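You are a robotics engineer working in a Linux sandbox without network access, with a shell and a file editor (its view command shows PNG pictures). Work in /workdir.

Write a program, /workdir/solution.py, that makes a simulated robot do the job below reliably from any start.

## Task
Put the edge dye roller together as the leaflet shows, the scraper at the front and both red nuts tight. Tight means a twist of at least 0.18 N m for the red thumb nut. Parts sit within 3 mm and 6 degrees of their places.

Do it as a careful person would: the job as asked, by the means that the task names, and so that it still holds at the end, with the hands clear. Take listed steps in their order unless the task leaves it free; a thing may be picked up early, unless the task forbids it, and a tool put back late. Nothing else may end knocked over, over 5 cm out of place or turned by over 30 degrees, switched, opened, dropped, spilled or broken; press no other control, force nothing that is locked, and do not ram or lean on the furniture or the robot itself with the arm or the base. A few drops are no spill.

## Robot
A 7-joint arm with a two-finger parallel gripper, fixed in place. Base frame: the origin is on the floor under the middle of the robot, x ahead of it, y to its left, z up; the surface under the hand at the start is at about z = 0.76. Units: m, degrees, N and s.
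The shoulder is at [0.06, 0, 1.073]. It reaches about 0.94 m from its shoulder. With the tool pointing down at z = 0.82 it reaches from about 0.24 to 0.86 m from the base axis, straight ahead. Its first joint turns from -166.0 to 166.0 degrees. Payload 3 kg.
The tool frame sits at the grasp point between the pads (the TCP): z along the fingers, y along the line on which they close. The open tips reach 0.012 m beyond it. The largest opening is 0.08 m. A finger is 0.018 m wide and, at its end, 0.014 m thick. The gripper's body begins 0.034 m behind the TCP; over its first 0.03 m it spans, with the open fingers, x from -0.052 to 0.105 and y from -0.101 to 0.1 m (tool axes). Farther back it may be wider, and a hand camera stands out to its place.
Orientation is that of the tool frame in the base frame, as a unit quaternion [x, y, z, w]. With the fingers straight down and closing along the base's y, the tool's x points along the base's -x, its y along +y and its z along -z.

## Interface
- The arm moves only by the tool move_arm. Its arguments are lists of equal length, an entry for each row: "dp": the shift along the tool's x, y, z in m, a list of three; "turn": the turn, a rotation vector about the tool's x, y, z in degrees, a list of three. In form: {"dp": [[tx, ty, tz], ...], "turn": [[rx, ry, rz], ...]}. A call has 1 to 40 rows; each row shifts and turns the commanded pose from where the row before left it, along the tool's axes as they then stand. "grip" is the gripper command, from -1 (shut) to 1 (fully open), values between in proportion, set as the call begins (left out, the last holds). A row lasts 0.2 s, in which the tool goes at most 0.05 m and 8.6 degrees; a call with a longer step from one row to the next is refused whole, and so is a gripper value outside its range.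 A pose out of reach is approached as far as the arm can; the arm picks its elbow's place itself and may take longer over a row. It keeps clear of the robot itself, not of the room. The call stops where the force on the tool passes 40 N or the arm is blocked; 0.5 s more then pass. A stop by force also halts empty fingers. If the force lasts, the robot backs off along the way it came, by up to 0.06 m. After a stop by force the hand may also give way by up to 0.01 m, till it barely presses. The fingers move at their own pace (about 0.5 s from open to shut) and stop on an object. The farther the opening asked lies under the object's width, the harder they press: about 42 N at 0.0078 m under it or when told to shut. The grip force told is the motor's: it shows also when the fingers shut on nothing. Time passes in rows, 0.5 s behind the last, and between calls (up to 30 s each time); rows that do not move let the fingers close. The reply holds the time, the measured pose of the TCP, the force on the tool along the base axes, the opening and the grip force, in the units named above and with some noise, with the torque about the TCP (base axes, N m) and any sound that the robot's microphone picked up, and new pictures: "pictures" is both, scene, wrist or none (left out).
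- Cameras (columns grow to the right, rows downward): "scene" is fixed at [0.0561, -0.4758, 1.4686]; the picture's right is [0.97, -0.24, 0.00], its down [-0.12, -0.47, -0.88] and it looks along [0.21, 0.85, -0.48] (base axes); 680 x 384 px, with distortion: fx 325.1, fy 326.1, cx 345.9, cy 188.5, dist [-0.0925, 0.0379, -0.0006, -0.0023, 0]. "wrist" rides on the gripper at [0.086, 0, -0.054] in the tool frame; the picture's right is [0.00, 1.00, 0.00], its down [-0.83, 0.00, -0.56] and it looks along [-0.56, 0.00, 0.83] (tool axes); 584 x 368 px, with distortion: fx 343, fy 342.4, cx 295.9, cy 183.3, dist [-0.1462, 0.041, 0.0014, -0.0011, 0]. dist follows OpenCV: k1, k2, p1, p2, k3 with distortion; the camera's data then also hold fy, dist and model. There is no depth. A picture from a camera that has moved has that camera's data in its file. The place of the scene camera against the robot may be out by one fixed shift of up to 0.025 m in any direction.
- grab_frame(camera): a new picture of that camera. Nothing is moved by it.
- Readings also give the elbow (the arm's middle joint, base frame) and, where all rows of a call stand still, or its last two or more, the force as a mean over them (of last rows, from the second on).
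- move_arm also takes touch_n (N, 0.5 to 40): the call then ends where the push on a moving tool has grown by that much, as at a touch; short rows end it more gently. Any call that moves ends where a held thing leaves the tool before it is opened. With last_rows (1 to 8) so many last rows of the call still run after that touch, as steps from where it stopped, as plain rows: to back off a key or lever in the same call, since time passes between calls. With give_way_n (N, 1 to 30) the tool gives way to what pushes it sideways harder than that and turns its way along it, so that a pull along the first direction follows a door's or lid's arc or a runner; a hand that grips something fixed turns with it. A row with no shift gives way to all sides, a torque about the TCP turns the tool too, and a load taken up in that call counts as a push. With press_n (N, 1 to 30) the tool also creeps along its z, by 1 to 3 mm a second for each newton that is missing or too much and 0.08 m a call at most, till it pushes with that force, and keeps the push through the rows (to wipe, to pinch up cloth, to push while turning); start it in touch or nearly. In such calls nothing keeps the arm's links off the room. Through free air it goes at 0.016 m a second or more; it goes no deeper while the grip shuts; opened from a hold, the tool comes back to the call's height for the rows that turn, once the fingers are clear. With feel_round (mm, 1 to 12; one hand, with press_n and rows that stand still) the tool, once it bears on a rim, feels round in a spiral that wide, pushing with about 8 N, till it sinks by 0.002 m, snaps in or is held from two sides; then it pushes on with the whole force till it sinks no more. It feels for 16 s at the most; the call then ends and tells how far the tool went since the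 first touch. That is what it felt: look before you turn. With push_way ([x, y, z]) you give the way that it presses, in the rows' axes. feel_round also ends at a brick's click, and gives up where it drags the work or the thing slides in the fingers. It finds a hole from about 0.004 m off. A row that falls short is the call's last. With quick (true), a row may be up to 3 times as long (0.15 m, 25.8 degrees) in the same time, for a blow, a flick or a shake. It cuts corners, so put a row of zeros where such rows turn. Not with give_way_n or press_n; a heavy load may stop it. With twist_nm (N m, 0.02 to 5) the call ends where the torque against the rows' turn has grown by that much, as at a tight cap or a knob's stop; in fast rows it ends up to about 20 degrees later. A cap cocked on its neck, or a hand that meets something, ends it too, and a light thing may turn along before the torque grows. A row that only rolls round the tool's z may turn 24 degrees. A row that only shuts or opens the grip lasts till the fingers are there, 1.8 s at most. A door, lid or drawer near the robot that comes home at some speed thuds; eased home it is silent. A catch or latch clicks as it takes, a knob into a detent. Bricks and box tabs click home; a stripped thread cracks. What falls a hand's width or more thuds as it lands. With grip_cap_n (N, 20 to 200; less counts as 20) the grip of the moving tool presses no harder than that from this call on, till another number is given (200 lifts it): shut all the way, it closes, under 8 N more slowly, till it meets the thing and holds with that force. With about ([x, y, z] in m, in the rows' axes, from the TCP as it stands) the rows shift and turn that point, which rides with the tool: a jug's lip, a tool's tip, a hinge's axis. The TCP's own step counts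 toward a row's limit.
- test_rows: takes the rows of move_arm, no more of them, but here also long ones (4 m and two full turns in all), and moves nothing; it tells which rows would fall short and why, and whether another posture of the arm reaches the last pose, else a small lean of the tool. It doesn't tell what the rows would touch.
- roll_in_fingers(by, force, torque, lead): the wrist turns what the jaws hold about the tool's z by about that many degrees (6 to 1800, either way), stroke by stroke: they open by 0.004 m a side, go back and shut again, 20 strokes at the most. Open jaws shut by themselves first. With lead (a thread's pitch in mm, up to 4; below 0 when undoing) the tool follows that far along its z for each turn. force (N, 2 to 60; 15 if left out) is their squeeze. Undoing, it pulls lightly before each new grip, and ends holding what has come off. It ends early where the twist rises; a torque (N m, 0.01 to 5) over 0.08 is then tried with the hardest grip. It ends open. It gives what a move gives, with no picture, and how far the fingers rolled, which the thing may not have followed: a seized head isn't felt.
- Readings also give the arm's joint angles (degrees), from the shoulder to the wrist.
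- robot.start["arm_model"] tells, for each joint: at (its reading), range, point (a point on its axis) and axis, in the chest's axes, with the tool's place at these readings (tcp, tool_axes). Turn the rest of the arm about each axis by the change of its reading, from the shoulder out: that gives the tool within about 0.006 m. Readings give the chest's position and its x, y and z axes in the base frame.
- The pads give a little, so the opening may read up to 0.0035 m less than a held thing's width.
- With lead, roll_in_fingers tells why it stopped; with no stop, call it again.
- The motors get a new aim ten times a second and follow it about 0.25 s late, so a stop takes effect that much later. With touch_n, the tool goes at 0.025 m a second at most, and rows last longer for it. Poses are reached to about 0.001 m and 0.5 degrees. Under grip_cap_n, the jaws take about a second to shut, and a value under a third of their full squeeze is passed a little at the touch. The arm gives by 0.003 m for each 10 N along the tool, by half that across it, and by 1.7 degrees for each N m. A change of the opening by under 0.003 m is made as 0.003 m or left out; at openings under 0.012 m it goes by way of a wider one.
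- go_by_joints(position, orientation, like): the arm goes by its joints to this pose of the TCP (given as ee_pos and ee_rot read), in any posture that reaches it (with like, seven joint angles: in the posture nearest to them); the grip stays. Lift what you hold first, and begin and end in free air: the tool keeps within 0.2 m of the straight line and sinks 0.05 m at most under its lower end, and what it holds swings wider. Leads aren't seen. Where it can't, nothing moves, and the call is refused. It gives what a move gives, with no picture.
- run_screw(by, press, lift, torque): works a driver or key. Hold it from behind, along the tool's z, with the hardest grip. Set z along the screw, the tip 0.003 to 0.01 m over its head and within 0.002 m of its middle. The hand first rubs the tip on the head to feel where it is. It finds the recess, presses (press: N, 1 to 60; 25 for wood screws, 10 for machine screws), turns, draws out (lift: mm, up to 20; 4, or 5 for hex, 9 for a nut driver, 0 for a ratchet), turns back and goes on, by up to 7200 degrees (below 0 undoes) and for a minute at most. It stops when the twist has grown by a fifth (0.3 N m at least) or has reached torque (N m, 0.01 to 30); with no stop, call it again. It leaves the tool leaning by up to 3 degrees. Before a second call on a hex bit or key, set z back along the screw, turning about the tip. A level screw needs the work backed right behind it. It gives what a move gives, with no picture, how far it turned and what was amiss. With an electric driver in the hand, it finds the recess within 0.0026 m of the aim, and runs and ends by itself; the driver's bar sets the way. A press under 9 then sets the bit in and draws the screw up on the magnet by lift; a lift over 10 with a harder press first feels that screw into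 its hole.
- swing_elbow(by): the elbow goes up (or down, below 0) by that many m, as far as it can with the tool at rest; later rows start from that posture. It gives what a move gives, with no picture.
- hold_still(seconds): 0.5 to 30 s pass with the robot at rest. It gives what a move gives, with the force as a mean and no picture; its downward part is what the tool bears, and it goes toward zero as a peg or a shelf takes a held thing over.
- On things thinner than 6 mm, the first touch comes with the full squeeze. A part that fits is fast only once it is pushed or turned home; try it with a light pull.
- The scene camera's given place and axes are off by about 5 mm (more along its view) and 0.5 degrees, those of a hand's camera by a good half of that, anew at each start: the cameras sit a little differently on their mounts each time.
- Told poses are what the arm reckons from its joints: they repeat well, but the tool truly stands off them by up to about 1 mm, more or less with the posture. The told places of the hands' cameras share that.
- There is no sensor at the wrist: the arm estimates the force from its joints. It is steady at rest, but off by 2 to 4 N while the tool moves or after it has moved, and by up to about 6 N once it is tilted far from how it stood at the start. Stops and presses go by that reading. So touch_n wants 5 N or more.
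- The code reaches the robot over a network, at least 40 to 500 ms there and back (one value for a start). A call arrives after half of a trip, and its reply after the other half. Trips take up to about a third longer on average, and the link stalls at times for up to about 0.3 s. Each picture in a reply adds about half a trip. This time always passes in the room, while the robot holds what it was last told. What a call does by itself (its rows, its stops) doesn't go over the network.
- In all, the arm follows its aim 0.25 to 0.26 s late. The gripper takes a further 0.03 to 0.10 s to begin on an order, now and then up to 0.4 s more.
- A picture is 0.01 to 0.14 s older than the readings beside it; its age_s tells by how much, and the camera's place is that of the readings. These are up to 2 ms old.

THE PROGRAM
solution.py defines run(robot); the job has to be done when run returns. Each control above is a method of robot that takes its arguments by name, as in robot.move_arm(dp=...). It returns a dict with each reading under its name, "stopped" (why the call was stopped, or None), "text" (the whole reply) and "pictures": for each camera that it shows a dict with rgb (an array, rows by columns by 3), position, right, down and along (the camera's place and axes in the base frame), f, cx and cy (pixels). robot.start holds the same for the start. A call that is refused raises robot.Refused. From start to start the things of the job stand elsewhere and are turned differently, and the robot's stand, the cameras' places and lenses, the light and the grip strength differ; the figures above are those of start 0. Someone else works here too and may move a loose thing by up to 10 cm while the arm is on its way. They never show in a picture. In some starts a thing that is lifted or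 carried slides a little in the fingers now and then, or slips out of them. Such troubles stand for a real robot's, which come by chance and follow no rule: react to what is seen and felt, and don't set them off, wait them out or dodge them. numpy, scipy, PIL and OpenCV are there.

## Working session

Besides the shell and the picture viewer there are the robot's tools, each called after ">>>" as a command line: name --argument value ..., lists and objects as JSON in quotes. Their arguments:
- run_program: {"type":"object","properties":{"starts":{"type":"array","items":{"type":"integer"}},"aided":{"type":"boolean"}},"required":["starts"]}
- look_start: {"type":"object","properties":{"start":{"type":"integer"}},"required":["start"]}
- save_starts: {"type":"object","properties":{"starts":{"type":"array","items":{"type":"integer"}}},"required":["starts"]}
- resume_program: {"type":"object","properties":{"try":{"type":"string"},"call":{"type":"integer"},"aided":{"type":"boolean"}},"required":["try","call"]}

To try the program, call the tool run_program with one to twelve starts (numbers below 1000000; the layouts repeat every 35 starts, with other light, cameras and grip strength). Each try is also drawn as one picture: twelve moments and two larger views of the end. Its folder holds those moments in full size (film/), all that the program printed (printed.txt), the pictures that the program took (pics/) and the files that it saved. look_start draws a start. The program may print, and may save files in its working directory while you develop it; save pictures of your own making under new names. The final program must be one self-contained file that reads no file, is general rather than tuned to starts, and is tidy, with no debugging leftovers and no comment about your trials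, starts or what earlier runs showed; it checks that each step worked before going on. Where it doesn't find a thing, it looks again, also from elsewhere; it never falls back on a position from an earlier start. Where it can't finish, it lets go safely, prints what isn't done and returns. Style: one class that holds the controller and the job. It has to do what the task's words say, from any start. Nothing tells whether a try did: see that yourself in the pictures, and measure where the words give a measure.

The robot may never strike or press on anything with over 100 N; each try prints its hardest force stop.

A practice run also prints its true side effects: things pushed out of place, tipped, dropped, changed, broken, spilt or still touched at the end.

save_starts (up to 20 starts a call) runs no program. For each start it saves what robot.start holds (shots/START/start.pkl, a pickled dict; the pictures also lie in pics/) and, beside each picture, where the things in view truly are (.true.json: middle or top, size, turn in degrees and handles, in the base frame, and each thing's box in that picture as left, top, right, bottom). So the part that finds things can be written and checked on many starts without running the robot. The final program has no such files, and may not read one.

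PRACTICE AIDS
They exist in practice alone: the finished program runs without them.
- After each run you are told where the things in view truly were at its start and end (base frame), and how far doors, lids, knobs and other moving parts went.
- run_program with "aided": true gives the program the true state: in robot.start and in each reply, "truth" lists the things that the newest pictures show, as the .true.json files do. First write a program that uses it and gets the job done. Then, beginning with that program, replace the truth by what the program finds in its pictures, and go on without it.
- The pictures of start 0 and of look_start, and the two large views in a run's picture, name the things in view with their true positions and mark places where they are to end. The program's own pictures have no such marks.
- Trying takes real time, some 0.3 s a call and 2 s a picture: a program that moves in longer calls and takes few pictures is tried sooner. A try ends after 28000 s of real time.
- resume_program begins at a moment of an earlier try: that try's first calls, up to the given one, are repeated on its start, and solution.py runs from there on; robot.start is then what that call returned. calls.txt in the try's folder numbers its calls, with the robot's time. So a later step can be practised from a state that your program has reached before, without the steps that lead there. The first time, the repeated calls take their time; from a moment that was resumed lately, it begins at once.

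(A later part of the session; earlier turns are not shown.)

```bash
cd /workdir && sed -n 1,420p solution.py
```

```text
"""Puts the edge dye roller together: tank, scraper, bearing blocks, roller, fence plate and the two thumb nuts.

The parts are found by fitting their shapes to the edges in the hand camera's pictures. Each is gripped in the way
that suits both its place and its seat, lined up by sight and lowered till it sits. Lengths are in mm, angles in
degrees, and poses are 4 x 4 matrices.
"""
from collections import Counter
from contextlib import suppress
from itertools import islice, product
from types import SimpleNamespace as Record

import cv2
import numpy as np
from scipy.spatial.transform import Rotation

X, Y, Z = np.eye(3)


# ---------------------------------------------------------------- poses

def shift(x=0.0, y=0.0, z=0.0):
    pose = np.eye(4)
    pose[:3, 3] = x, y, z
    return pose


def spin(axis, degrees):
    pose = np.eye(4)
    pose[:3, :3] = Rotation.from_rotvec(np.radians(degrees) * np.asarray(axis, float)).as_matrix()
    return pose


def spin_about(point, axis, degrees):
    return shift(*point) @ spin(axis, degrees) @ shift(*-np.asarray(point, float))


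def inverse(pose):
    back = np.eye(4)
    back[:3, :3] = pose[:3, :3].T
    back[:3, 3] = -pose[:3, :3].T @ pose[:3, 3]
    return back


def place(pose, points):
    return np.asarray(points, float) @ pose[:3, :3].T + pose[:3, 3]


def place_all(poses, points):
    return points @ poses[:, :3, :3].transpose(0, 2, 1) + poses[:, None, :3, 3]


def unit(vector):
    return vector / np.maximum(np.linalg.norm(vector, axis=-1, keepdims=True), 1e-9)


def turn_of(matrix):
    """The rotation vector, in degrees."""
    return np.degrees(Rotation.from_matrix(matrix[:3, :3]).as_rotvec())


def offset(first, second):
    """Shift and turn that lead from one pose to another, along the outer axes."""
    return np.r_[second[:3, 3] - first[:3, 3], turn_of(second[:3, :3] @ first[:3, :3].T)]


def nudged(pose, step):
    """The pose after a shift and a turn about its origin, along the outer axes."""
    new = spin(step[3:], 1.0) @ pose
    new[:3, 3] = pose[:3, 3] + step[:3]
    return new


def raised(pose, height):
    return shift(0, 0, height) @ pose


def levelled(pose):
    return shift(*pose[:3, 3]) @ spin(Z, np.degrees(np.arctan2(pose[1, 0], pose[0, 0])))


def dot(a, b):
    return (a * b).sum(-1)


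def angle_between(a, b):
    return np.degrees(np.arccos(np.clip(dot(unit(a), unit(b)), -1, 1)))


def swing(pose, way):
    """The least turn that points a pose's z axis that way."""
    return unit(np.cross(pose[:3, 2], way)) * angle_between(pose[:3, 2], way)


def wrap(degrees):
    return (degrees + 180.0) % 360.0 - 180.0


# ---------------------------------------------------------------- shapes

def box(x0, x1, y0, y1, z0, z1):
    """A solid as one row: middle, half sizes, and which axes are round."""
    low, high = np.array([x0, y0, z0], float), np.array([x1, y1, z1], float)
    return np.r_[(low + high) / 2, abs(high - low) / 2, 0, 0, 0]


def post(x, y, radius, z0, z1):
    return np.array([x, y, (z0 + z1) / 2, radius, radius, abs(z1 - z0) / 2, 1, 1, 0])


def axle(radius, x0, x1):
    return np.array([(x0 + x1) / 2, 0, 0, abs(x1 - x0) / 2, radius, radius, 0, 1, 1])


def distance(solids, points):
    """Signed distance from each point to the nearest solid."""
    if not len(solids):
        return np.full(len(points), 1e6)
    middle, half, bent = solids.T.reshape(3, 3, -1, 1)
    away = abs(points.T.copy()[:, None] - middle)
    gap = np.where(bent > 0, np.sqrt((away * away * bent).sum(0)), away) - half
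    outside = np.sqrt((np.maximum(gap, 0) ** 2 * (1 - bent / 2)).sum(0))
    return (outside + np.minimum(gap.max(0), 0)).min(0)


def blocked(solids, points, eye, grow):
    """Whether a solid, grown by so much, lies between each point and the eye."""
    middle, half, bent = solids.T.reshape(3, 3, -1, 1)
    half, start, ray = half + grow, points.T.copy()[:, None] - middle, (eye - points).T.copy()[:, None]
    ray = np.where(abs(ray) < 1e-6, 1e-6, ray)
    one, two = (-half - start) / ray, (half - start) / ray
    enter, leave = np.minimum(one, two).max(0), np.maximum(one, two).min(0)
    a = np.maximum((ray * ray * bent).sum(0), 1e-9)
    b = (ray * start * bent).sum(0)
    c = (start * start * bent).sum(0) - (half * bent).max(0) ** 2
    square = b * b - a * c
    root = np.sqrt(np.maximum(square, 0))
    is_round = bent.any(0)
    enter = np.where(is_round, np.maximum(enter, (-b - root) / a), enter)
    leave = np.where(is_round, np.minimum(leave, (-b + root) / a), leave)
    return ((np.maximum(enter, 0) < np.minimum(leave, 1)) & (~is_round | (square > 0))).any(0)


def spread(half, step):
    count = max(1, int(round(2 * half / step)))
    return (np.arange(count) + 0.5) / count * 2 - 1


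def rims(solid, step):
    """Points along the edges of one solid: place, direction and the two faces' normals."""
    middle, half, bent = solid[:3], solid[3:6], solid[6:]
    rows = []
    for k in range(3):
        along, u, v = np.roll(np.eye(3), -k, axis=0)
        if not bent.any():
            for i, j, s in product((-1, 1), (-1, 1), spread(half[k], step)):
                rows.append([middle + half * (s * along + i * u + j * v), along, i * u, j * v])
        elif not bent[k]:
            for i, s in product((-1, 1), np.pi * spread(max(np.pi * (half @ u), 6 * step), step)):
                out = np.cos(s) * u + np.sin(s) * v
                rows.append([middle + half * (i * along + out), np.cross(along, out), i * along, out])
    return rows


def skin(solid, step):
    """Points all over the surface of one solid."""
    middle, half, bent = solid[:3], solid[3:6], solid[6:]
    grid = np.array(list(product(*[np.linspace(-1, 1, int(np.ceil(2 * h / step)) + 1) for h in half])))
    grid = grid[abs(grid).max(1) > 0.999]
    if bent.any():
        scale = abs(grid * bent).max(1) / np.maximum(np.linalg.norm(grid * bent, axis=1), 1e-9)
        grid = np.where(bent > 0, grid * scale[:, None], grid)
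    return middle + half * grid


def shape(solids, holes=(), blunt=(), step=2.0):
    """A body made of solids, with its sharp edges (none inside the blunt zones), its skin and points under that."""
    solids, holes, blunt = (np.reshape(s, (-1, 9)) for s in (solids, holes, blunt))
    rows = np.array([row for solid in [*solids, *holes] for row in rims(solid, step)])
    filled = 0
    for i, j in product((-0.2, 0.2), repeat=2):
        probe = rows[:, 0] + i * rows[:, 2] + j * rows[:, 3]
        filled = filled + ((distance(solids, probe) < 0) & (distance(holes, probe) > 0))
    rows = rows[(filled % 2 == 1) & (distance(blunt, rows[:, 0]) > 0)]
    rows = rows[np.sort(np.unique(np.round(rows[:, 0], 1), axis=0, return_index=True)[1])]
    points = np.vstack([skin(solid, 2 * step) for solid in solids])
    points = points[distance(solids, points) > -0.1]
    core = np.vstack([skin(np.r_[s[:3], np.maximum(s[3:6] - 2.5, 0.1), s[6:]], 2 * step) for s in solids])
    middle = (points.min(0) + points.max(0)) / 2
    return Record(solids=solids, blunt=blunt, edges=rows[:, 0], ways=rows[:, 1], faces=rows[:, 2:], step=step,
                  skin=points, core=core[distance(holes, core) > 1.5], middle=middle,
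                  radius=np.linalg.norm(points - middle, axis=1).max())


def joined(forms, shifts):
    """One shape out of several, each shifted to its place in the first."""
    rows = [(form.solids + np.r_[by, np.zeros(6)], form.blunt + np.r_[by, np.zeros(6)], form.edges + by,
             form.ways, form.faces) for form, by in zip(forms, shifts)]
    solids, blunt, edges, ways, faces = map(np.concatenate, zip(*rows))
    return Record(solids=solids, blunt=blunt, edges=edges, ways=ways, faces=faces, step=forms[0].step,
                  middle=forms[0].middle, radius=np.linalg.norm(edges - forms[0].middle, axis=1).max())


def outline(form, eye):
    """The edges of a shape and the flanks of its round solids: points, directions, and faces turned to the eye."""
    points, ways = [form.edges], [form.ways]
    facing = (dot(form.faces, (eye - form.edges)[:, None]) > 0).sum(1)
    for solid in form.solids[form.solids[:, 6:].any(1)]:
        middle, half, bent = solid[:3], solid[3:6], solid[6:]
        along, radius, toward = 1 - bent, (half * bent).max(), (eye - middle) * bent
        if np.linalg.norm(toward) > 1.5 * radius:
            cos = radius / np.linalg.norm(toward)
            run = spread(half @ along, form.step)[:, None] * half * along
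            for side in (-1, 1):
                out = cos * unit(toward) + side * np.sqrt(1 - cos * cos) * np.cross(along, unit(toward))
                flank = middle + radius * out + run
                flank = flank[distance(form.blunt, flank) > 0]
                points.append(flank)
                ways.append(np.tile(along, (len(flank), 1)))
                facing = np.r_[facing, np.ones(len(flank))]
    return np.vstack(points), np.vstack(ways), facing


# ---------------------------------------------------------------- the kit (mm)

SIDES = (-1, 1)
BASE = shape([box(-74.2, 74.2, -54.3, 54.3, 0, 19.3), box(-72, 72, -52, 52, 19, 19.8),
              *[box(-32.5, 32.5, 39 * s, 42.4 * s, 19.8, 24.6) for s in SIDES],
              *[box(29.2 * s, 32.5 * s, -39, 39, 19.8, 24.6) for s in SIDES],
              *[post(42 * s, 20, 2.85, 19.8, 81.5) for s in SIDES], *[post(42 * s, 20, 2, 80, 82.3) for s in SIDES],
              *[post(42 * s, -20, 2.4, 19.8, 39.5) for s in SIDES], *[post(42 * s, -20, 2, 39, 40.1) for s in SIDES]],
             blunt=[box(-80, 80, -60, 60, -1, 4), box(-50, 50, 10, 30, 80, 82), box(-50, 50, -30, -10, 38, 39.8),
                    *[box(70 * s, 73 * s, -53, 53, 18, 21) for s in SIDES],
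                    *[box(-73, 73, 50 * s, 53 * s, 18, 21) for s in SIDES]], step=2.5)
TANK = shape([box(-28, 28, -38, 38, 1.5, 3.5), box(-26.5, 26.5, -36.5, 36.5, 0, 2),
              *[box(25 * s, 28 * s, -38, 38, 3, 30) for s in SIDES],
              *[box(-25, 25, 35 * s, 38 * s, 3, 30) for s in SIDES],
              *[box(20.2 * s, 25 * s, y - 1, y + 1, 3, 30) for s in SIDES for y in (-28.5, -20.3)]],
             blunt=[box(-24.5, 24.5, -33, -18, 0, 27), box(-27, 27, -37, 37, -1, 2)])
SCRAPER = shape([box(-24, 24, -1.5, 1.5, 0, 38)])
BLOCK = shape([box(-6.9, 6.9, -29.9, 29.9, 0, 33), *[box(-6.9, 6.9, 3.5 * s, 29.9 * s, 32, 43.8) for s in SIDES]],
              holes=[post(0, 20 * s, 3.45, 0, 43.8) for s in SIDES], blunt=[box(-8, 8, -6, 6, 40, 45)])
ROLLER = shape([axle(21.85, -8, 8), axle(4.95, -32.2, 32.2), axle(2.85, -50, 50)])
PLATE = shape([*[box(10.3 * s, 54.9 * s, -30, 30, 0, 3.9) for s in SIDES],
               *[box(-11, 11, 22.4 * s, 30 * s, 0, 3.9) for s in SIDES], box(12.4, 23.4, -29.8, 29.8, 3, 15.7)],
              holes=[post(42 * s, 20, 3.6, 0, 3.9) for s in SIDES])
NUT = shape([post(0, 0, 13.8, 14.1, 24.9), post(0, 0, 6.8, 0, 15)], holes=[post(0, 0, 3.1, 0, 24.9)], step=1.5)


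# In the base's frame: x along the board, y away from the lettered front, z up from the board's top.
BOARD = box(-310, 310, -135, 75, -9, 0)
BOARD_FORM = shape([BOARD], step=3.0)
BENCH_TOP, BENCH_FRONT = -9.0, -175.0
SPOTS = np.array(list(product(np.arange(-372.0, 340, 3), np.arange(-171.0, 110, 3))))
BENCH_HEIGHT = 760.0
APPROACH = 40.0
RELEASE = 8.0
NUT_OPENING = 37.6
PLATE_TOP = 68.0
THREAD = 6.0
PITCH = 1.0
TWIST = 0.22
NUT_GRIP = 30
CHEST = np.array([0, 0, 1.073])
HOLDER_TOP, CRADLE = shift(-260, -90, 12), shift(170, -85, 24)
HOLDERS = shape([*[box(-288, -232, -90 + 2 * s, -90 + 7 * s, 0, 12) for s in SIDES],
                 *[box(170 + 36 * i, 170 + 44 * i, -85 + 3.5 * j, -85 + 12 * j, 0, 28) for i in SIDES for j in SIDES],
                 *[box(170 + 36 * i, 170 + 44 * i, -90, -80, 0, 22) for i in SIDES]])
# The tops of board and bench are set 3 mm low here, since the fingertips may go down till they touch them.
ROOM = Record(solids=np.array([
    box(-310, 310, -135, 75, -20, -3), box(-900, 900, BENCH_FRONT, 900, -60, BENCH_TOP - 3),
    box(-900, -90, 95, 900, BENCH_TOP, 50), box(-90, 900, 130, 900, BENCH_TOP, 28)]))
# The leaflet leans back on a flat foot beside the board. Till it is measured, the hand keeps out of that whole side.
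LEAFLET_SIDE = Record(solids=np.array([box(340, 900, -110, 200, BENCH_TOP, 265)]))
LEAFLET = Record(solids=np.array([*[box(-3, 423, z / 2 - 5, 140, z, z + 12) for z in range(0, 270, 12)],
                                  box(-3, 423, 0, 196, 0, 5), box(50, 423, 130, 196, 0, 265)]))

# Shares of an outline that a picture bears out.
SURE, LIKELY, CHANCE = 0.55, 0.45, 0.3

# Colours as ranges of log red/green, log blue/green and log brightness, each less that of the board's wood.
USUAL_WOOD = np.array([0.05, -0.19, -0.45])
WOOD = [(-0.1, 0.14), (-0.16, 0.09), (-0.7, 0.6)]
GREEN = [(-0.8, -0.24), (-0.02, 0.25), (-1.1, 0.3)]


def resting(form, turn=np.eye(4), period=360):
    """A way to lie on a flat top, and the turn about the vertical after which it looks the same."""
    middle = place(turn, form.middle)
    return shift(-middle[0], -middle[1], -place(turn, form.skin)[:, 2].min()) @ turn, period


def grasps(form, axis, width, pivots, rank=0.0, step=2.0):
    """Tool poses in a part's frame that close along an axis, from all round it and to all depths.

    The deeper and the more centrally the pads hold the part, the lower is a grasp's cost."""
    start = Y if abs(axis @ Z) > 0.5 else -Z
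    frame = np.eye(4)
    frame[:3, :3] = np.c_[np.cross(axis, start), axis, start]
    leans = np.array([spin(axis, lean) @ frame for lean in range(0, 360, 6)])
    backs = np.array([shift(0, 0, -back) for back in np.arange(-10, 21, step)])
    tools = np.concatenate([(shift(*pivot) @ leans[:, None] @ backs).reshape(-1, 4, 4) for pivot in pivots])
    pad = np.array(list(product(np.arange(-8.5, 9, 1.7), [width / 2 - 1.2], np.arange(-9.5, 12, 1.5))))
    holds = np.all([distance(form.solids, place_all(tools, pad * (1, s, 1)).reshape(-1, 3)) < 0 for s in SIDES], 0)
    holds = holds.reshape(len(tools), -1)
    area, depth = 2.5 * holds.sum(1), (holds * (12 - pad[:, 2])).max(1)
    askew = np.linalg.norm(np.cross(form.middle - tools[:, :3, 3], tools[:, :3, 2]), axis=1)
    costs = rank + 150 / (depth + 3) + 150 / (area + 3) + 0.12 * askew
    return [Record(tool=tool @ half, width=width, cost=cost)
            for tool, cost in zip(tools[area > 0], costs[area > 0]) for half in HALF_TURN]


def kind_of(name, form, colour, rests, holds, twins, seats, lead, **special):
    """A kind of part. Lead is how high over its seat it first meets the others, and it may be let go slides_home short.

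    Parks are the ways in which it can be set down. On a perch or propped against the base it can be turned upright."""
    usual = dict(parks=rests, perches=[], props=[], slides_home=0.0, coloured=form.core, round_about=None)
    return Record(name=name, form=form, colour=colour, rests=rests, grasps=holds, twins=twins, seats=seats, lead=lead,
                  tools=np.array([grasp.tool for grasp in holds]), costs=np.array([grasp.cost for grasp in holds]),
                  **dict(usual, **special))


def on_holder(form, turn):
    return [HOLDER_TOP @ spin(Z, yaw) @ resting(form, turn)[0] for yaw in range(0, 360, 30)]


def against_base(slope):
    """Poses in which the scraper leans on one of the base's four upper edges."""
    foot = 19.3 / np.tan(np.radians(slope)) + 1
    return [spin(Z, yaw) @ shift(along, -wall - foot) @ spin(X, slope - 90) @ shift(0, -1.5)
            for yaw, wall in ((0, 54.3), (90, 74.2), (180, 54.3), (270, 74.2)) for along in (-28, 28)]


SAME, HALF_TURN = [np.eye(4)], [np.eye(4), spin(Z, 180)]
BASE_KIND = kind_of("base", BASE, GREEN, [resting(BASE)], [], SAME, [], 0)
KINDS = [
    kind_of("dye tank", TANK, [(-0.22, -0.02), (0.05, 0.26), (-0.85, 0.7)],
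            [resting(TANK), resting(TANK, spin(X, 90))],
            grasps(TANK, X, 56, product([0], (0, -12, 12), [18]))
            + grasps(TANK, Y, 76, [(0, 0, 18)], 8)
            + grasps(TANK, Y, 3, [(0, 36.5, 18), (0, -36.5, 18)], 4)
            + grasps(TANK, X, 3, [(26.5 * s, 0, 18) for s in SIDES], 4),
            SAME, [shift(0, 0, 20)], 5),
    kind_of("scraper", SCRAPER, [(0.25, 1.1), (-1.3, 0.0), (-2.0, 0.4)],
            [resting(SCRAPER, period=180), resting(SCRAPER, spin(X, 90), 180)],
            grasps(SCRAPER, X, 48, product([0], [0], (8, 19, 30)), step=1.0)
            + grasps(SCRAPER, Y, 3, product((0, -13, 13), [0], [30]), 10)
            + grasps(SCRAPER, Z, 38, product((0, -13, 13), [0], [19]), 10, 1.0),
            [half @ spin_about((0, 0, 19), X, a) for half in HALF_TURN for a in (0, 180)], [shift(0, -24.4, 24.3)], 26,
            slides_home=9, parks=[resting(SCRAPER, spin(X, 90), 180)], perches=on_holder(SCRAPER, spin(X, 90)),
            props=against_base(42) + against_base(54) + against_base(66)),
    kind_of("bearing block", BLOCK, [(-0.45, 0.05), (-0.06, 0.38), (-3.5, -0.42)],
            [resting(BLOCK, period=180), resting(BLOCK, spin(Y, 90))],
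            grasps(BLOCK, X, 14, product([0], (-16, 0, 16), [30])) + grasps(BLOCK, Y, 60, product([0], [0], (16, 30)))
            + grasps(BLOCK, Z, 44, [(0, 0, 21.9)], 4, 1.0),
            HALF_TURN, [shift(42 * s, 0, 20) for s in SIDES], 62, perches=on_holder(BLOCK, spin(Y, 90))),
    kind_of("roller", ROLLER, [(-0.02, 0.34), (-1.8, -0.25), (-1.4, 0.6)],
            [resting(ROLLER, period=180), resting(ROLLER, spin(Y, 23))],
            grasps(ROLLER, X, 16, [(0, 0, 0)], step=1.0)
            + grasps(ROLLER, Y, 43.7, [(0, 0, 0)], 15) + grasps(ROLLER, Y, 9.9, product((-22, 22), [0], [0]), 20),
            [half @ spin(X, a) for half in HALF_TURN for a in range(0, 360, 6)], [shift(0, 0, 56)], 11,
            coloured=ROLLER.core[np.hypot(*ROLLER.core[:, 1:].T) > 12], round_about=X),
    kind_of("fence plate", PLATE, [(-0.42, -0.02), (0.06, 0.33), (-0.8, 1.0)],
            [resting(PLATE)],
            grasps(PLATE, Y, 60, product((14, 18, 22), [0], [8]), step=1.0)
            + grasps(PLATE, X, 11, product([17.9], (0, -14, 14), [10]), 3)
            + grasps(PLATE, X, 44.6, [(-32.6, 0, 2)], 20, 1.0),
            SAME, [shift(0, 0, 64)], 18),
    kind_of("thumb nut", NUT, [(0.33, 1.6), (-0.2, 0.45), (-2.2, 0.5)],
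            [resting(NUT, spin(Y, tip), 360 if tip % 180 else 1) for tip in (0, 64, 180, 90)],
            [grasp for a in range(0, 180, 20)
             for grasp in grasps(NUT, spin(Z, a)[:3, 1], 27.6, [(0, 0, 19.5)], step=3.0)],
            [spin(Z, a) for a in range(0, 360, 20)], [shift(42 * s, 20, PLATE_TOP + THREAD) for s in SIDES], 8.5,
            slides_home=2.5, round_about=Z)]
THUMB_NUT = KINDS[-1]


def finger_solids(width):
    gap = width / 2
    return np.array([solid for s in SIDES for solid in (
        box(-9, 9, s * gap, s * (gap + 14), -6, 12), box(-10, 10, s * (gap + 3), s * (gap + 21), -18, -6),
        box(-11, 11, s * (gap + 3), s * (gap + 27), -34, -18))])


FINGER_SKIN = np.vstack([skin(solid, 4) for solid in finger_solids(0)[3:]])
PALM_SKIN = np.vstack([skin(box(-32, 32, -102, 102, -48, -34), 5), skin(box(-50, 32, -102, 102, -126, -48), 14),
                       skin(box(66, 106, -16, 16, -76, -34), 8), skin(post(0, 0, 60, -260, -126), 30)])
TIP_CORNERS = np.array([*product((-9, 9), (-16, 16), [12])])
HAND_CORNERS = np.array([*TIP_CORNERS, *product((-33, 33), (-102, 102), [-33]), (-51, 0, -47), (107, 0, -33)])


def hand_skin(width):
    finger = FINGER_SKIN + (0, width / 2, 0)
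    return np.vstack([finger, finger * (1, -1, 1), PALM_SKIN])


def fingers_at(tool, width):
    return Record(pose=tool, form=Record(solids=finger_solids(width), middle=np.zeros(3), radius=width / 2 + 46))


def clearance(points, bodies, enough=20.0):
    """The least distance from the points to the bodies, counted up to what is enough."""
    least, points = enough, points.T.copy()
    for body in bodies:
        solids, local = body.form.solids, body.pose[:3, :3].T @ (points - body.pose[:3, 3:])
        low, high = solids[:, :3] - solids[:, 3:6] - max(least, 0), solids[:, :3] + solids[:, 3:6] + max(least, 0)
        near = ((low < local.max(1)) & (high > local.min(1))).all(1)
        if near.any():
            inside = ((local > low[near].min(0)[:, None]) & (local < high[near].max(0)[:, None])).all(0)
            least = distance(solids[near], local[:, inside].T).min(initial=least)
    return least


def tightness(room):
    """The cost of having only so much room round the hand."""
    return 20 / min(room, 8) - 2.5 if room > 1.5 else np.inf


def is_close(form, first, second):
    """Whether a part takes up the same room in two poses."""
    return distance(form.solids, place(inverse(first) @ second, form.skin)).max() < 2.8
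```

```bash
cd /workdir && sed -n 420,850p solution.py
```

```text
    return distance(form.solids, place(inverse(first) @ second, form.skin)).max() < 2.8


# ---------------------------------------------------------------- pictures

def make_view(picture, hand=()):
    """A picture freed of its lens distortion, with its camera's pose and the hand that shows in it."""
    rows, columns = picture["rgb"].shape[:2]
    focus, margin = picture["f"], np.array([40, 24])
    centre = np.array([picture["cx"], picture["cy"]])
    lens = np.array([[focus, 0, centre[0]], [0, picture.get("fy", focus), centre[1]], [0, 0, 1]])
    plain = np.array([[focus, 0, centre[0] + margin[0]], [0, focus, centre[1] + margin[1]], [0, 0, 1]])
    size = (int(columns + 2 * margin[0]), int(rows + 2 * margin[1]))
    u, v = cv2.initUndistortRectifyMap(lens, np.array(picture.get("dist", np.zeros(5)), float), None,
                                       plain, size, cv2.CV_32FC1)
    rgb = cv2.remap(picture["rgb"].astype(np.float32), u, v, cv2.INTER_CUBIC, borderMode=cv2.BORDER_REPLICATE)
    rgb = np.clip(rgb, 0, 255)
    told = shift(*1000 * np.asarray(picture["position"]))
    told[:3, :3] = Rotation.from_matrix(np.c_[picture["right"], picture["down"], picture["along"]]).as_matrix()
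    valid = (u > 3) & (u < columns - 4) & (v > 3) & (v < rows - 4)
    return Record(rgb=rgb, tone=cv2.GaussianBlur(16 * np.sqrt(rgb + 8), (0, 0), 0.6), focus=focus,
                  weight=valid.astype(np.float32), centre=centre + margin, told=told, pose=told, hand=hand)


def project(view, points):
    local = (points - view.pose[:3, 3]) @ view.pose[:3, :3]
    return view.centre + view.focus * local[..., :2] / np.maximum(local[..., 2:], 1.0)


def sample(image, pixels):
    """The image at pixels of any array shape; zero outside it."""
    flat = np.clip(pixels.reshape(-1, 2), -9, 9999).astype(np.float32)
    padded = np.vstack([flat, np.zeros((1024 - len(flat) % 1024, 2), np.float32)]).reshape(-1, 1024, 2)
    values = cv2.remap(image, padded, None, cv2.INTER_LINEAR)
    return values.reshape(-1, *image.shape[2:])[:len(flat)].reshape(*pixels.shape[:-1], *image.shape[2:])


def in_sight(view, points, bodies):
    """Which of the points lie in the picture with no body and no finger before them."""
    seen = sample(view.weight, project(view, points)) > 0.25
    eye = view.pose[:3, 3]
    for body, grow in [(b, -0.25) for b in bodies] + [(b, 1.0) for b in view.hand]:
        back = inverse(body.pose)
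        local, local_eye = place(back, points), place(back, eye)
        ray, to_middle = local_eye - local, body.form.middle - local
        share = np.clip((to_middle * ray).sum(1) / (ray * ray).sum(1), 0, 1)
        near = seen & (np.linalg.norm(to_middle - share[:, None] * ray, axis=1) < body.form.radius + 2)
        if near.any():
            seen[near] = ~blocked(body.form.solids, local[near], local_eye, grow)
    return seen


def visible_edges(view, body, others):
    points, ways, facing = outline(body.form, place(inverse(body.pose), view.pose[:3, 3]))
    world = place(body.pose, points)
    across = np.linalg.norm(np.cross(unit(world - view.pose[:3, 3]), ways @ body.pose[:3, :3].T), axis=1)
    seen = in_sight(view, world, [body, *others]) & (across > 0.25)
    return points[seen], ways[seen], facing[seen] == 2


def match_edges(view, body, others, reach):
    """For each visible edge point, the steps in the picture within so many pixels across that edge."""
    points, ways, crease = visible_edges(view, body, others)
    pixels = project(view, place(body.pose, points))
    along = unit(project(view, place(body.pose, points + 0.5 * ways)) - pixels)
    normals = along[:, ::-1] * (-1, 1)
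    steps = np.arange(-reach - 1.5, reach + 1.6, 0.5)
    grid = pixels[:, None] + steps[:, None] * normals[:, None]
    lanes = [sample(view.tone, grid + side * along[:, None]) for side in (-1.2, 0, 1.2)]
    profile = sum(lanes) / 3
    slope = np.linalg.norm(profile[:, 2:] - profile[:, :-2], axis=2)
    askew = np.linalg.norm(lanes[2] - lanes[0], axis=2)[:, 2:-2] / 2.4
    before, peak, after = slope[:, :-2], slope[:, 1:-1], slope[:, 2:]
    where = steps[2:-2] + 0.25 * (before - after) / np.minimum(before - 2 * peak + after, -1e-6)
    strength = np.clip(peak - 1.5 * askew - 2.0, 0, None) * ((peak >= before) & (peak > after))
    best = np.argsort(-strength, axis=1)[:, :5]
    strength = np.take_along_axis(strength, best, 1)
    hue_steps = np.log((profile[:, 4:] + 1) / (profile[:, :-4] + 1)).std(2)
    hue_step = np.take_along_axis(hue_steps, best, 1) * crease[:, None]
    weights = strength / (strength + 8) * np.exp(-np.square(hue_step / 0.08))
    return Record(view=view, body=body, points=points, normals=normals, weights=weights, worth=1 - 0.5 * crease,
                  lines=(pixels * normals).sum(1)[:, None] + np.take_along_axis(where, best, 1))


def edge_errors(match, blur):
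    """How far each edge point is from its likely step, the trust in that, and the pull of a shift on it."""
    view = match.view
    world = place(match.body.pose, match.points)
    pixels = project(view, world)
    gaps = match.lines - (pixels * match.normals).sum(1)[:, None]
    odds = match.weights * np.exp(-0.5 * np.minimum((gaps / blur) ** 2, 60))
    total = odds.sum(1) + 1e-12
    depth = (world - view.pose[:3, 3]) @ view.pose[:3, 2]
    pull = np.c_[view.focus * match.normals, -((pixels - view.centre) * match.normals).sum(1)]
    return (odds * gaps).sum(1) / total, total / (total + 0.2), pull / depth[:, None] @ view.pose[:3, :3].T, world


def prior(pose, sigmas, axes=np.eye(3)):
    """A belief that a body is near a pose: three shifts and three turns along the given axes."""
    both = np.kron(np.eye(2), axes[:3, :3])
    return pose, both @ np.diag(1 / np.square(sigmas)) @ both.T


def fit(beliefs, views, others=(), reaches=(6, 3, 2), mount=None):
    """Move the bodies, and the camera on its mount if one is given, till their edges lie on the pictures'."""
    bodies = [body for body, _ in beliefs]
    size = 6 * len(bodies) + 6
    for reach in reaches:
        matches = [(k, match_edges(view, body, [b for b in [*bodies, *others] if b is not body], reach))
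                   for view in views for k, body in enumerate(bodies)]
        for blur in np.geomspace(0.6 * reach, max(0.22 * reach, 0.5), 5):
            normal, right = np.zeros((size, size)), np.zeros(size)
            for k, match in matches:
                error, trust, pull, world = edge_errors(match, blur)
                rows = np.zeros((len(error), size))
                lever = np.radians(np.cross(world - match.body.pose[:3, 3], pull))
                rows[:, 6 * k:6 * k + 6] = np.c_[pull, lever]
                if mount is not None:
                    camera, axes = match.view.pose, match.view.told[:3, :3]
                    rows[:, -6:] = -np.c_[pull @ axes, np.radians(np.cross(world - camera[:3, 3], pull)) @ axes]
                weighted = rows.T * trust / (1.0 + blur * blur)
                normal += weighted @ rows
                right += weighted @ error
            blocks = [(belief, body.pose) for body, belief in beliefs]
            blocks.append((prior(np.eye(4), (3, 3, 3, 0.4, 0.4, 0.4)), np.eye(4) if mount is None else mount))
            for k, ((expected, firmness), pose) in enumerate(blocks):
                normal[6 * k:6 * k + 6, 6 * k:6 * k + 6] += firmness
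                right[6 * k:6 * k + 6] += firmness @ offset(pose, expected)
            step = np.linalg.solve(normal, right).reshape(-1, 6)
            for body, change in zip(bodies, step):
                body.pose = nudged(body.pose, change)
            if mount is not None:
                mount = nudged(mount, step[-1])
                for view in views:
                    view.pose = view.told @ mount
    return mount


def edge_share(body, views, others=(), blur=0.8):
    """How well the pictures bear out the body's visible edges, from 0 to 1, and how many of these there are."""
    matches = [match_edges(view, body, others, 2) for view in views]
    count = sum(match.worth.sum() for match in matches) + 5
    return sum(edge_errors(match, blur)[1] @ match.worth for match in matches) / count, count


def best_fit(form, starts, sigmas, views, others, axes=np.eye(3), reaches=(8, 5, 3, 2, 2)):
    """Fit a shape from each start, given as a pose and a handicap: the best result's edge share and pose.

    The first start may be right as it is, so it is also tried with a short reach."""
    trials = []
    for (pose, handicap), steps in [(starts[0], (3, 2, 2))] + [(start, reaches) for start in starts]:
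        body = Record(form=form, pose=pose)
        fit([(body, prior(pose, sigmas, axes))], views, others, steps)
        share, count = edge_share(body, views, others)
        trials.append(((share - handicap - CHANCE) * count, share, body.pose))
    return max(trials, key=lambda trial: trial[0])[1:]


def hues(rgb):
    red, green, blue = np.moveaxis(rgb + 4, -1, 0)
    return np.log(np.stack([red / green, blue / green, (red + green + blue) / 765], -1))


def wood_colour(view, base):
    """The colour of the board in this picture, against which all others are judged."""
    spots = place(base, [(x, y, 0) for x in range(-300, 301, 6) for y in range(-128, 70, 6)])
    colours = hues(sample(view.rgb, project(view, spots[in_sight(view, spots, [])])))
    colours = colours[likeness(colours - USUAL_WOOD, WOOD) > 0.5]
    return np.median(colours, 0) if len(colours) > 40 else USUAL_WOOD


def likeness(colours, ranges):
    low, high = np.transpose(ranges)
    inside = np.minimum(colours - low, high - colours) / (0.05, 0.05, 0.2)
    return np.clip(0.5 + inside, 0, 1).prod(-1).astype(np.float32)


def colour_map(view, ranges):
    return likeness(hues(cv2.GaussianBlur(view.rgb, (0, 0), 0.8)) - view.wood, ranges) * view.weight


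def muted(view, known):
    """The view with little weight on the edges of the known bodies."""
    weight = view.weight.copy()
    for body in known:
        points = visible_edges(view, body, [other for other in known if other is not body])[0]
        for pixel in np.round(project(view, place(body.pose, points))).astype(int):
            cv2.circle(weight, pixel.tolist(), 2, 0.3, -1)
    return Record(**dict(vars(view), weight=weight))


def grain_map(view, blur):
    """The direction of the picture's edges as a doubled angle, spread over a few pixels."""
    du, dv = (cv2.Sobel(view.tone, cv2.CV_32F, *order, scale=0.25) for order in ((1, 0), (0, 1)))
    uu, vv, uv = (du * du).sum(2), (dv * dv).sum(2), (du * dv).sum(2)
    grain = np.dstack([vv - uu, -2 * uv]) / (uu + vv + 300)[..., None]
    return cv2.GaussianBlur(grain * view.weight[..., None], (0, 0), blur)


def thinned(points, count):
    return points[np.random.default_rng(0).permutation(len(points))[:count]]


def lying_poses(form, rest, spots):
    """The poses of a part put down on the spots: on the board, on the bench, or leaning from one to the other."""
    poses = np.tile(rest, (len(spots), 1, 1))
    poses[:, :2, 3] += spots
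    skin_points = place(rest, form.skin)
    foot = skin_points[skin_points[:, 2] < 2]
    beyond = abs(spots - BOARD[:2]) - BOARD[3:5]
    for k, side in product((0, 1), SIDES):
        out, over = side * np.eye(3)[k], beyond[:, k]
        here = (beyond.argmax(1) == k) & (side * (spots[:, k] - BOARD[k]) > 0) & (over > 0)
        leaning = here & (over < (-foot @ out).max()) & ((foot @ out).max() > 15)
        poses[here & ~leaning, 2, 3] += BENCH_TOP
        for gap in np.unique(over[leaning]):
            tilt = np.degrees(np.arcsin(-BENCH_TOP / (gap + (foot @ out).max())))
            rows = leaning & (over == gap)
            poses[rows] = spin_about(out * (side * BOARD[k] + BOARD[3 + k]), np.cross(Z, out), tilt) @ poses[rows]
    return poses


def over_views(views, poses, form, others, score):
    """The geometric mean of a score over those views in which each pose is in sight, less where these are few."""
    total, count, middles = np.ones(len(poses)), np.zeros(len(poses)), place_all(poses, form.middle[None])[:, 0]
    for k, view in enumerate(views):
        seen = in_sight(view, middles + form.radius / 2 * unit(view.pose[:3, 3] - middles), others)
        if seen.any():
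            total[seen] *= np.maximum(score(k, view, poses[seen]), 0.01)
            count[seen] += 1
    return total ** (1 / np.maximum(count, 1)) * 1.3 * count / (count + 1)


def scorers(kind, views, others, blur=1.8):
    """Two ways to score poses of a kind of part: by its colour, and by its outline as well."""
    form = kind.form
    colours = [colour_map(view, kind.colour) for view in views]
    grains = [grain_map(view, blur) for view in views]
    ring = np.array([(np.cos(a), np.sin(a)) for a in np.arange(0, 6.28, np.pi / 6)])

    def by_colour(poses, inside=thinned(kind.coloured, 24)):
        return over_views(views, poses, form, others,
                          lambda k, view, some: sample(colours[k], project(view, place_all(some, inside))).mean(1))

    def by_outline(poses):
        eyes = [place(inverse(poses[0]), poses[0, :3, 3] + 1e3 * Z + 400 * way) for way in (X, Y, -X, -Y)]
        edges, ways, _ = outline(form, np.mean(eyes, 0) + 1)
        faces = np.vstack([form.faces, np.tile(poses[0, 2, :3], (len(edges) - len(form.faces), 2, 1))])
        picked = thinned(np.arange(len(edges)), 160)
        picked = picked[~np.all([blocked(form.solids, edges[picked], eye, -0.25) for eye in eyes], 0)][:80]
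        edges, ways, faces = edges[picked], ways[picked], faces[picked]

        def score(k, view, some):
            toward = np.einsum("nji,nj->ni", some[:, :3, :3], view.pose[:3, 3] - some[:, :3, 3]) - form.middle
            facing = (np.einsum("mfi,ni->nmf", faces, toward) > 0).any(2)
            pixels = project(view, place_all(some, edges))
            u, v = unit(project(view, place_all(some, edges + ways)) - pixels).transpose(2, 0, 1)
            match = dot(sample(grains[k], pixels), np.dstack([u * u - v * v, 2 * u * v]))
            around = np.take_along_axis(pixels, (pixels @ ring.T).argmax(1)[..., None], 1) + 5 * ring
            return dot(match, facing) / (facing.sum(1) + 1) * (1 - sample(colours[k], around).mean(1))

        return over_views(views, poses, form, others, score)

    return by_colour, by_outline


def likeliest(form, batches, by_colour, by_outline, count, per_place, per_batch):
    """The best poses out of batches that each share about one orientation, none too like a better one."""
    found = []
    for poses in batches:
        tint = by_colour(poses)
        good = np.argsort(-tint)[:20 * per_batch]
        poses, tint = poses[good[tint[good] > 0.25]], tint[good[tint[good] > 0.25]]
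        if len(poses):
            score = tint * by_outline(poses)
            found += [(score[i], poses[i]) for i in np.argsort(-score)[:per_batch]]
    found.sort(key=lambda entry: -entry[0])
    best, likeness_limit = np.zeros((0, 4, 4)), 1 + 2 * np.cos(np.radians(max(10, 80 / per_place)))
    for score, pose in found:
        if len(best) == count or score < max(0.015, 0.25 * found[0][0]):
            break
        rivals = best[np.linalg.norm((best - pose) @ np.r_[form.middle, 1], axis=1) < 20]
        if len(rivals) < per_place and ((rivals * pose)[:, :3, :3].sum((1, 2)) < likeness_limit).all():
            best = np.concatenate([best, [pose]])
    return list(best)


def lying_guesses(kind, rest, period, views, board, spots):
    """The likeliest poses of a part that rests in one way somewhere on the spots."""
    by_colour, by_outline = scorers(kind, views, [])
    spots = spots[by_colour(board @ lying_poses(kind.form, rest, spots)) > 0.08]
    batches = (board @ lying_poses(kind.form, spin(Z, yaw) @ rest, spots) for yaw in np.arange(0, period, 7.5))
    return likeliest(kind.form, batches, by_colour, by_outline, 16, 2, 130) if len(spots) else []


def posed(form, turns, middles):
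    poses = np.tile(np.eye(4), (len(middles), 1, 1))
    poses[:, :3, :3] = turns
    poses[:, :3, 3] = middles - poses[:, :3, :3] @ form.middle
    return poses


def relief(board, bodies):
    """A quick measure of how high points are above the board and all that stands on it."""
    cell, half, back = 2.5, 200, inverse(board)
    y, x = cell * np.mgrid[-half:half + 1, -half:half + 1]
    tops = np.where((abs(x - BOARD[0]) < BOARD[3]) & (abs(y - BOARD[1]) < BOARD[4]), 0, BENCH_TOP).astype(np.float32)
    points = place(back, np.vstack([place(body.pose, body.form.core) for body in bodies]))
    cells = np.clip(np.round(points[:, 1::-1] / cell), -half, half).astype(int) + half
    np.maximum.at(tops, tuple(cells.T), points[:, 2] + 2)
    tops = cv2.morphologyEx(tops, cv2.MORPH_CLOSE, np.ones((3, 3)))

    def above(world):
        local = place(back, world)
        return local[..., 2] - sample(tops, local[..., :2] / cell + half)

    return above


def tumbled_guesses(kind, views, board, spots, others):
    """The likeliest poses of a part that may lie anyhow, on anything: drawn where its colour shows, then refined."""
    form, dice, above = kind.form, np.random.default_rng(0), relief(board, others)
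    views = [muted(view, others + [Record(form=BOARD_FORM, pose=board)]) for view in views]
    points = np.array([(x, y, z) for x, y in spots[::2] for z in range(-6, 100, 4)])
    points = place(board, points[distance(ROOM.solids, points) > 2])
    ball = form.middle + Rotation.random(24, 0).apply(np.resize(thinned(kind.coloured, 24), (24, 3)) - form.middle)
    odds = scorers(kind, views, others)[0](posed(form, np.eye(3), points), ball) ** 3 + 1e-9
    odds *= abs(above(points) - form.radius / 2) < form.radius / 2 + 20
    points = dice.choice(points, 20000, p=odds / odds.sum())
    turns = Rotation.random(max(300, 2400 // len(kind.twins)), 0).as_matrix()
    batches = (posed(form, turn, dice.choice(points, 1000)) for turn in turns)
    probes = thinned(form.core, 40)

    def supported(poses):
        heights = above(place_all(poses, probes))
        return poses[((heights < -3).mean(1) < 0.15) & (heights.min(1) < 10)]

    for blur, count in ((4, 400), (3.3, 100), (2.7, 40), (2.2, 20), (1.8, 14)):
        guesses = likeliest(form, map(supported, batches), *scorers(kind, views, others, blur), count, count // 3, 4)
        jolts = np.vstack([np.zeros(6), dice.normal(0, blur, (400, 6))])
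        batches = [posed(form, Rotation.from_rotvec(1.3 * jolts[:, 3:], degrees=True).as_matrix() @ pose[:3, :3],
                         place(pose, form.middle) + jolts[:, :3]) for pose in guesses]
    return guesses


def quality(kind, pose, views, others):
    """How well the pictures bear out a part at this pose, by edges and by colour."""
    inside = place(pose, thinned(kind.coloured, 60))
    colours = [hues(sample(view.rgb, project(view, inside[in_sight(view, inside, others)]))) - view.wood
               for view in views]
    tints = likeness(np.vstack(colours), kind.colour)
    share = edge_share(Record(form=kind.form, pose=pose), views, others, 1.1)[0]
    return share * min(1.0, 1.5 * tints.sum() / (len(tints) + 3))


def best_first(bodies):
    return sorted(bodies, key=lambda body: -body.quality)


def find_leaflet(view, board):
    """Where the leaflet's light foot stands out best from the bench: (score, pose of its front left corner)."""
    rim = np.array([*[(0, y, 0) for y in range(6, 190, 6)], *[(x, y, 0) for x in range(4, 60, 4) for y in (0, 193)]])
    inward = np.where(rim[:, :1] == 0, X, np.sign(90 - rim[:, 1:2]) * Y)
    light = np.log(view.rgb[..., 0] + 4)
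    corners = np.array(list(product(np.arange(318.0, 410, 2), np.arange(-190.0, 30, 2), [BENCH_TOP])))
    best = (0.0, None)
    for yaw in np.arange(-15, 16, 1.5):
        inner, outer = (project(view, place(board, corners[:, None] + place(spin(Z, yaw), rim + side * inward)))
                        for side in (2.5, -2.5))
        steps = np.clip((sample(light, inner) - sample(light, outer)) / 0.4, -1, 1)
        score = (steps * sample(view.weight, inner) * sample(view.weight, outer)).mean(1)
        if score.max() > best[0]:
            best = (score.max(), board @ shift(*corners[score.argmax()]) @ spin(Z, yaw))
    return best


def rough_base(view, bench):
    """Where a green slab lies in the middle of a long wooden board, facing the robot: (score, pose)."""
    green, wood = colour_map(view, GREEN), colour_map(view, WOOD)
    spots = np.array(list(product(np.arange(-1000, 1000, 8.0), np.arange(-1000, 1000, 8.0), [bench + 20])))
    spots = spots[(abs(np.hypot(*spots[:, :2].T) - 650) < 350) & (sample(green, project(view, spots)) > 0.5)]
    slab = np.array([(x, y, 8) for x in (-64, -32, 0, 32, 64) for y in (-44, -15, 15, 44)])
    rim = np.array([(x * s, y, -11) for s in SIDES for x in (92, 140, 190, 240, 285) for y in (-115, -70, -20, 30, 58)])
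    rim = np.vstack([rim, [(x, y, -11) for x in (-50, 0, 50) for y in (-115, -85)]])
    best = (0.0, None)
    for yaw in range(0, 360, 5):
        turn = spin(Z, yaw)
        here = spots[spots @ turn[:3, 1] > 0]
        if len(here):
            score = sample(green, project(view, here[:, None] + place(turn, slab))).mean(1) ** 2
            score *= sample(wood, project(view, here[:, None] + place(turn, rim))).mean(1)
            if score.max() > best[0]:
                best = (score.max(), shift(*here[score.argmax()] - 11 * Z) @ turn)
    return best


# ---------------------------------------------------------------- the controller and the job

class Mishap(Exception):
    """A step did not go as planned."""


class DyeRollerJob:
    """Finds the kit on its board and puts it together in the leaflet's order."""

    def __init__(self, robot):
        self.robot = robot
        self.read(robot.start)
        model = robot.start["arm_model"]
        joints = 1000 * (np.array(model["point"]) + robot.start.get("chest position", CHEST))
        tip = 1000 * (np.array(model["tcp"]) + robot.start.get("chest position", CHEST))
        self.shoulder = joints[1]
        self.upper_arm, self.forearm = (np.linalg.norm(joints[3] - joints[k]) for k in (1, 5))
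        self.forearm_dip = angle_between(joints[5] - joints[3], np.array(model["axis"][4]))
        self.hand_length = (tip - joints[5]) @ model["axis"][6]
        self.wrist_offset = np.linalg.norm(np.cross(tip - joints[5], model["axis"][6]))
        self.roll_range = model["range"][6]
        self.camera_on_tool = inverse(self.tool) @ make_view(robot.start["pictures"]["wrist"]).told
        self.camera_samples = 1
        self.mount = np.eye(4)
        self.board = None
        self.base = None
        self.leaflet = None
        self.fixtures = []
        self.parts = []
        self.held = None
        self.at_work = None
        self.shunned = []

    # ------------------------------------------------------------ moving
```

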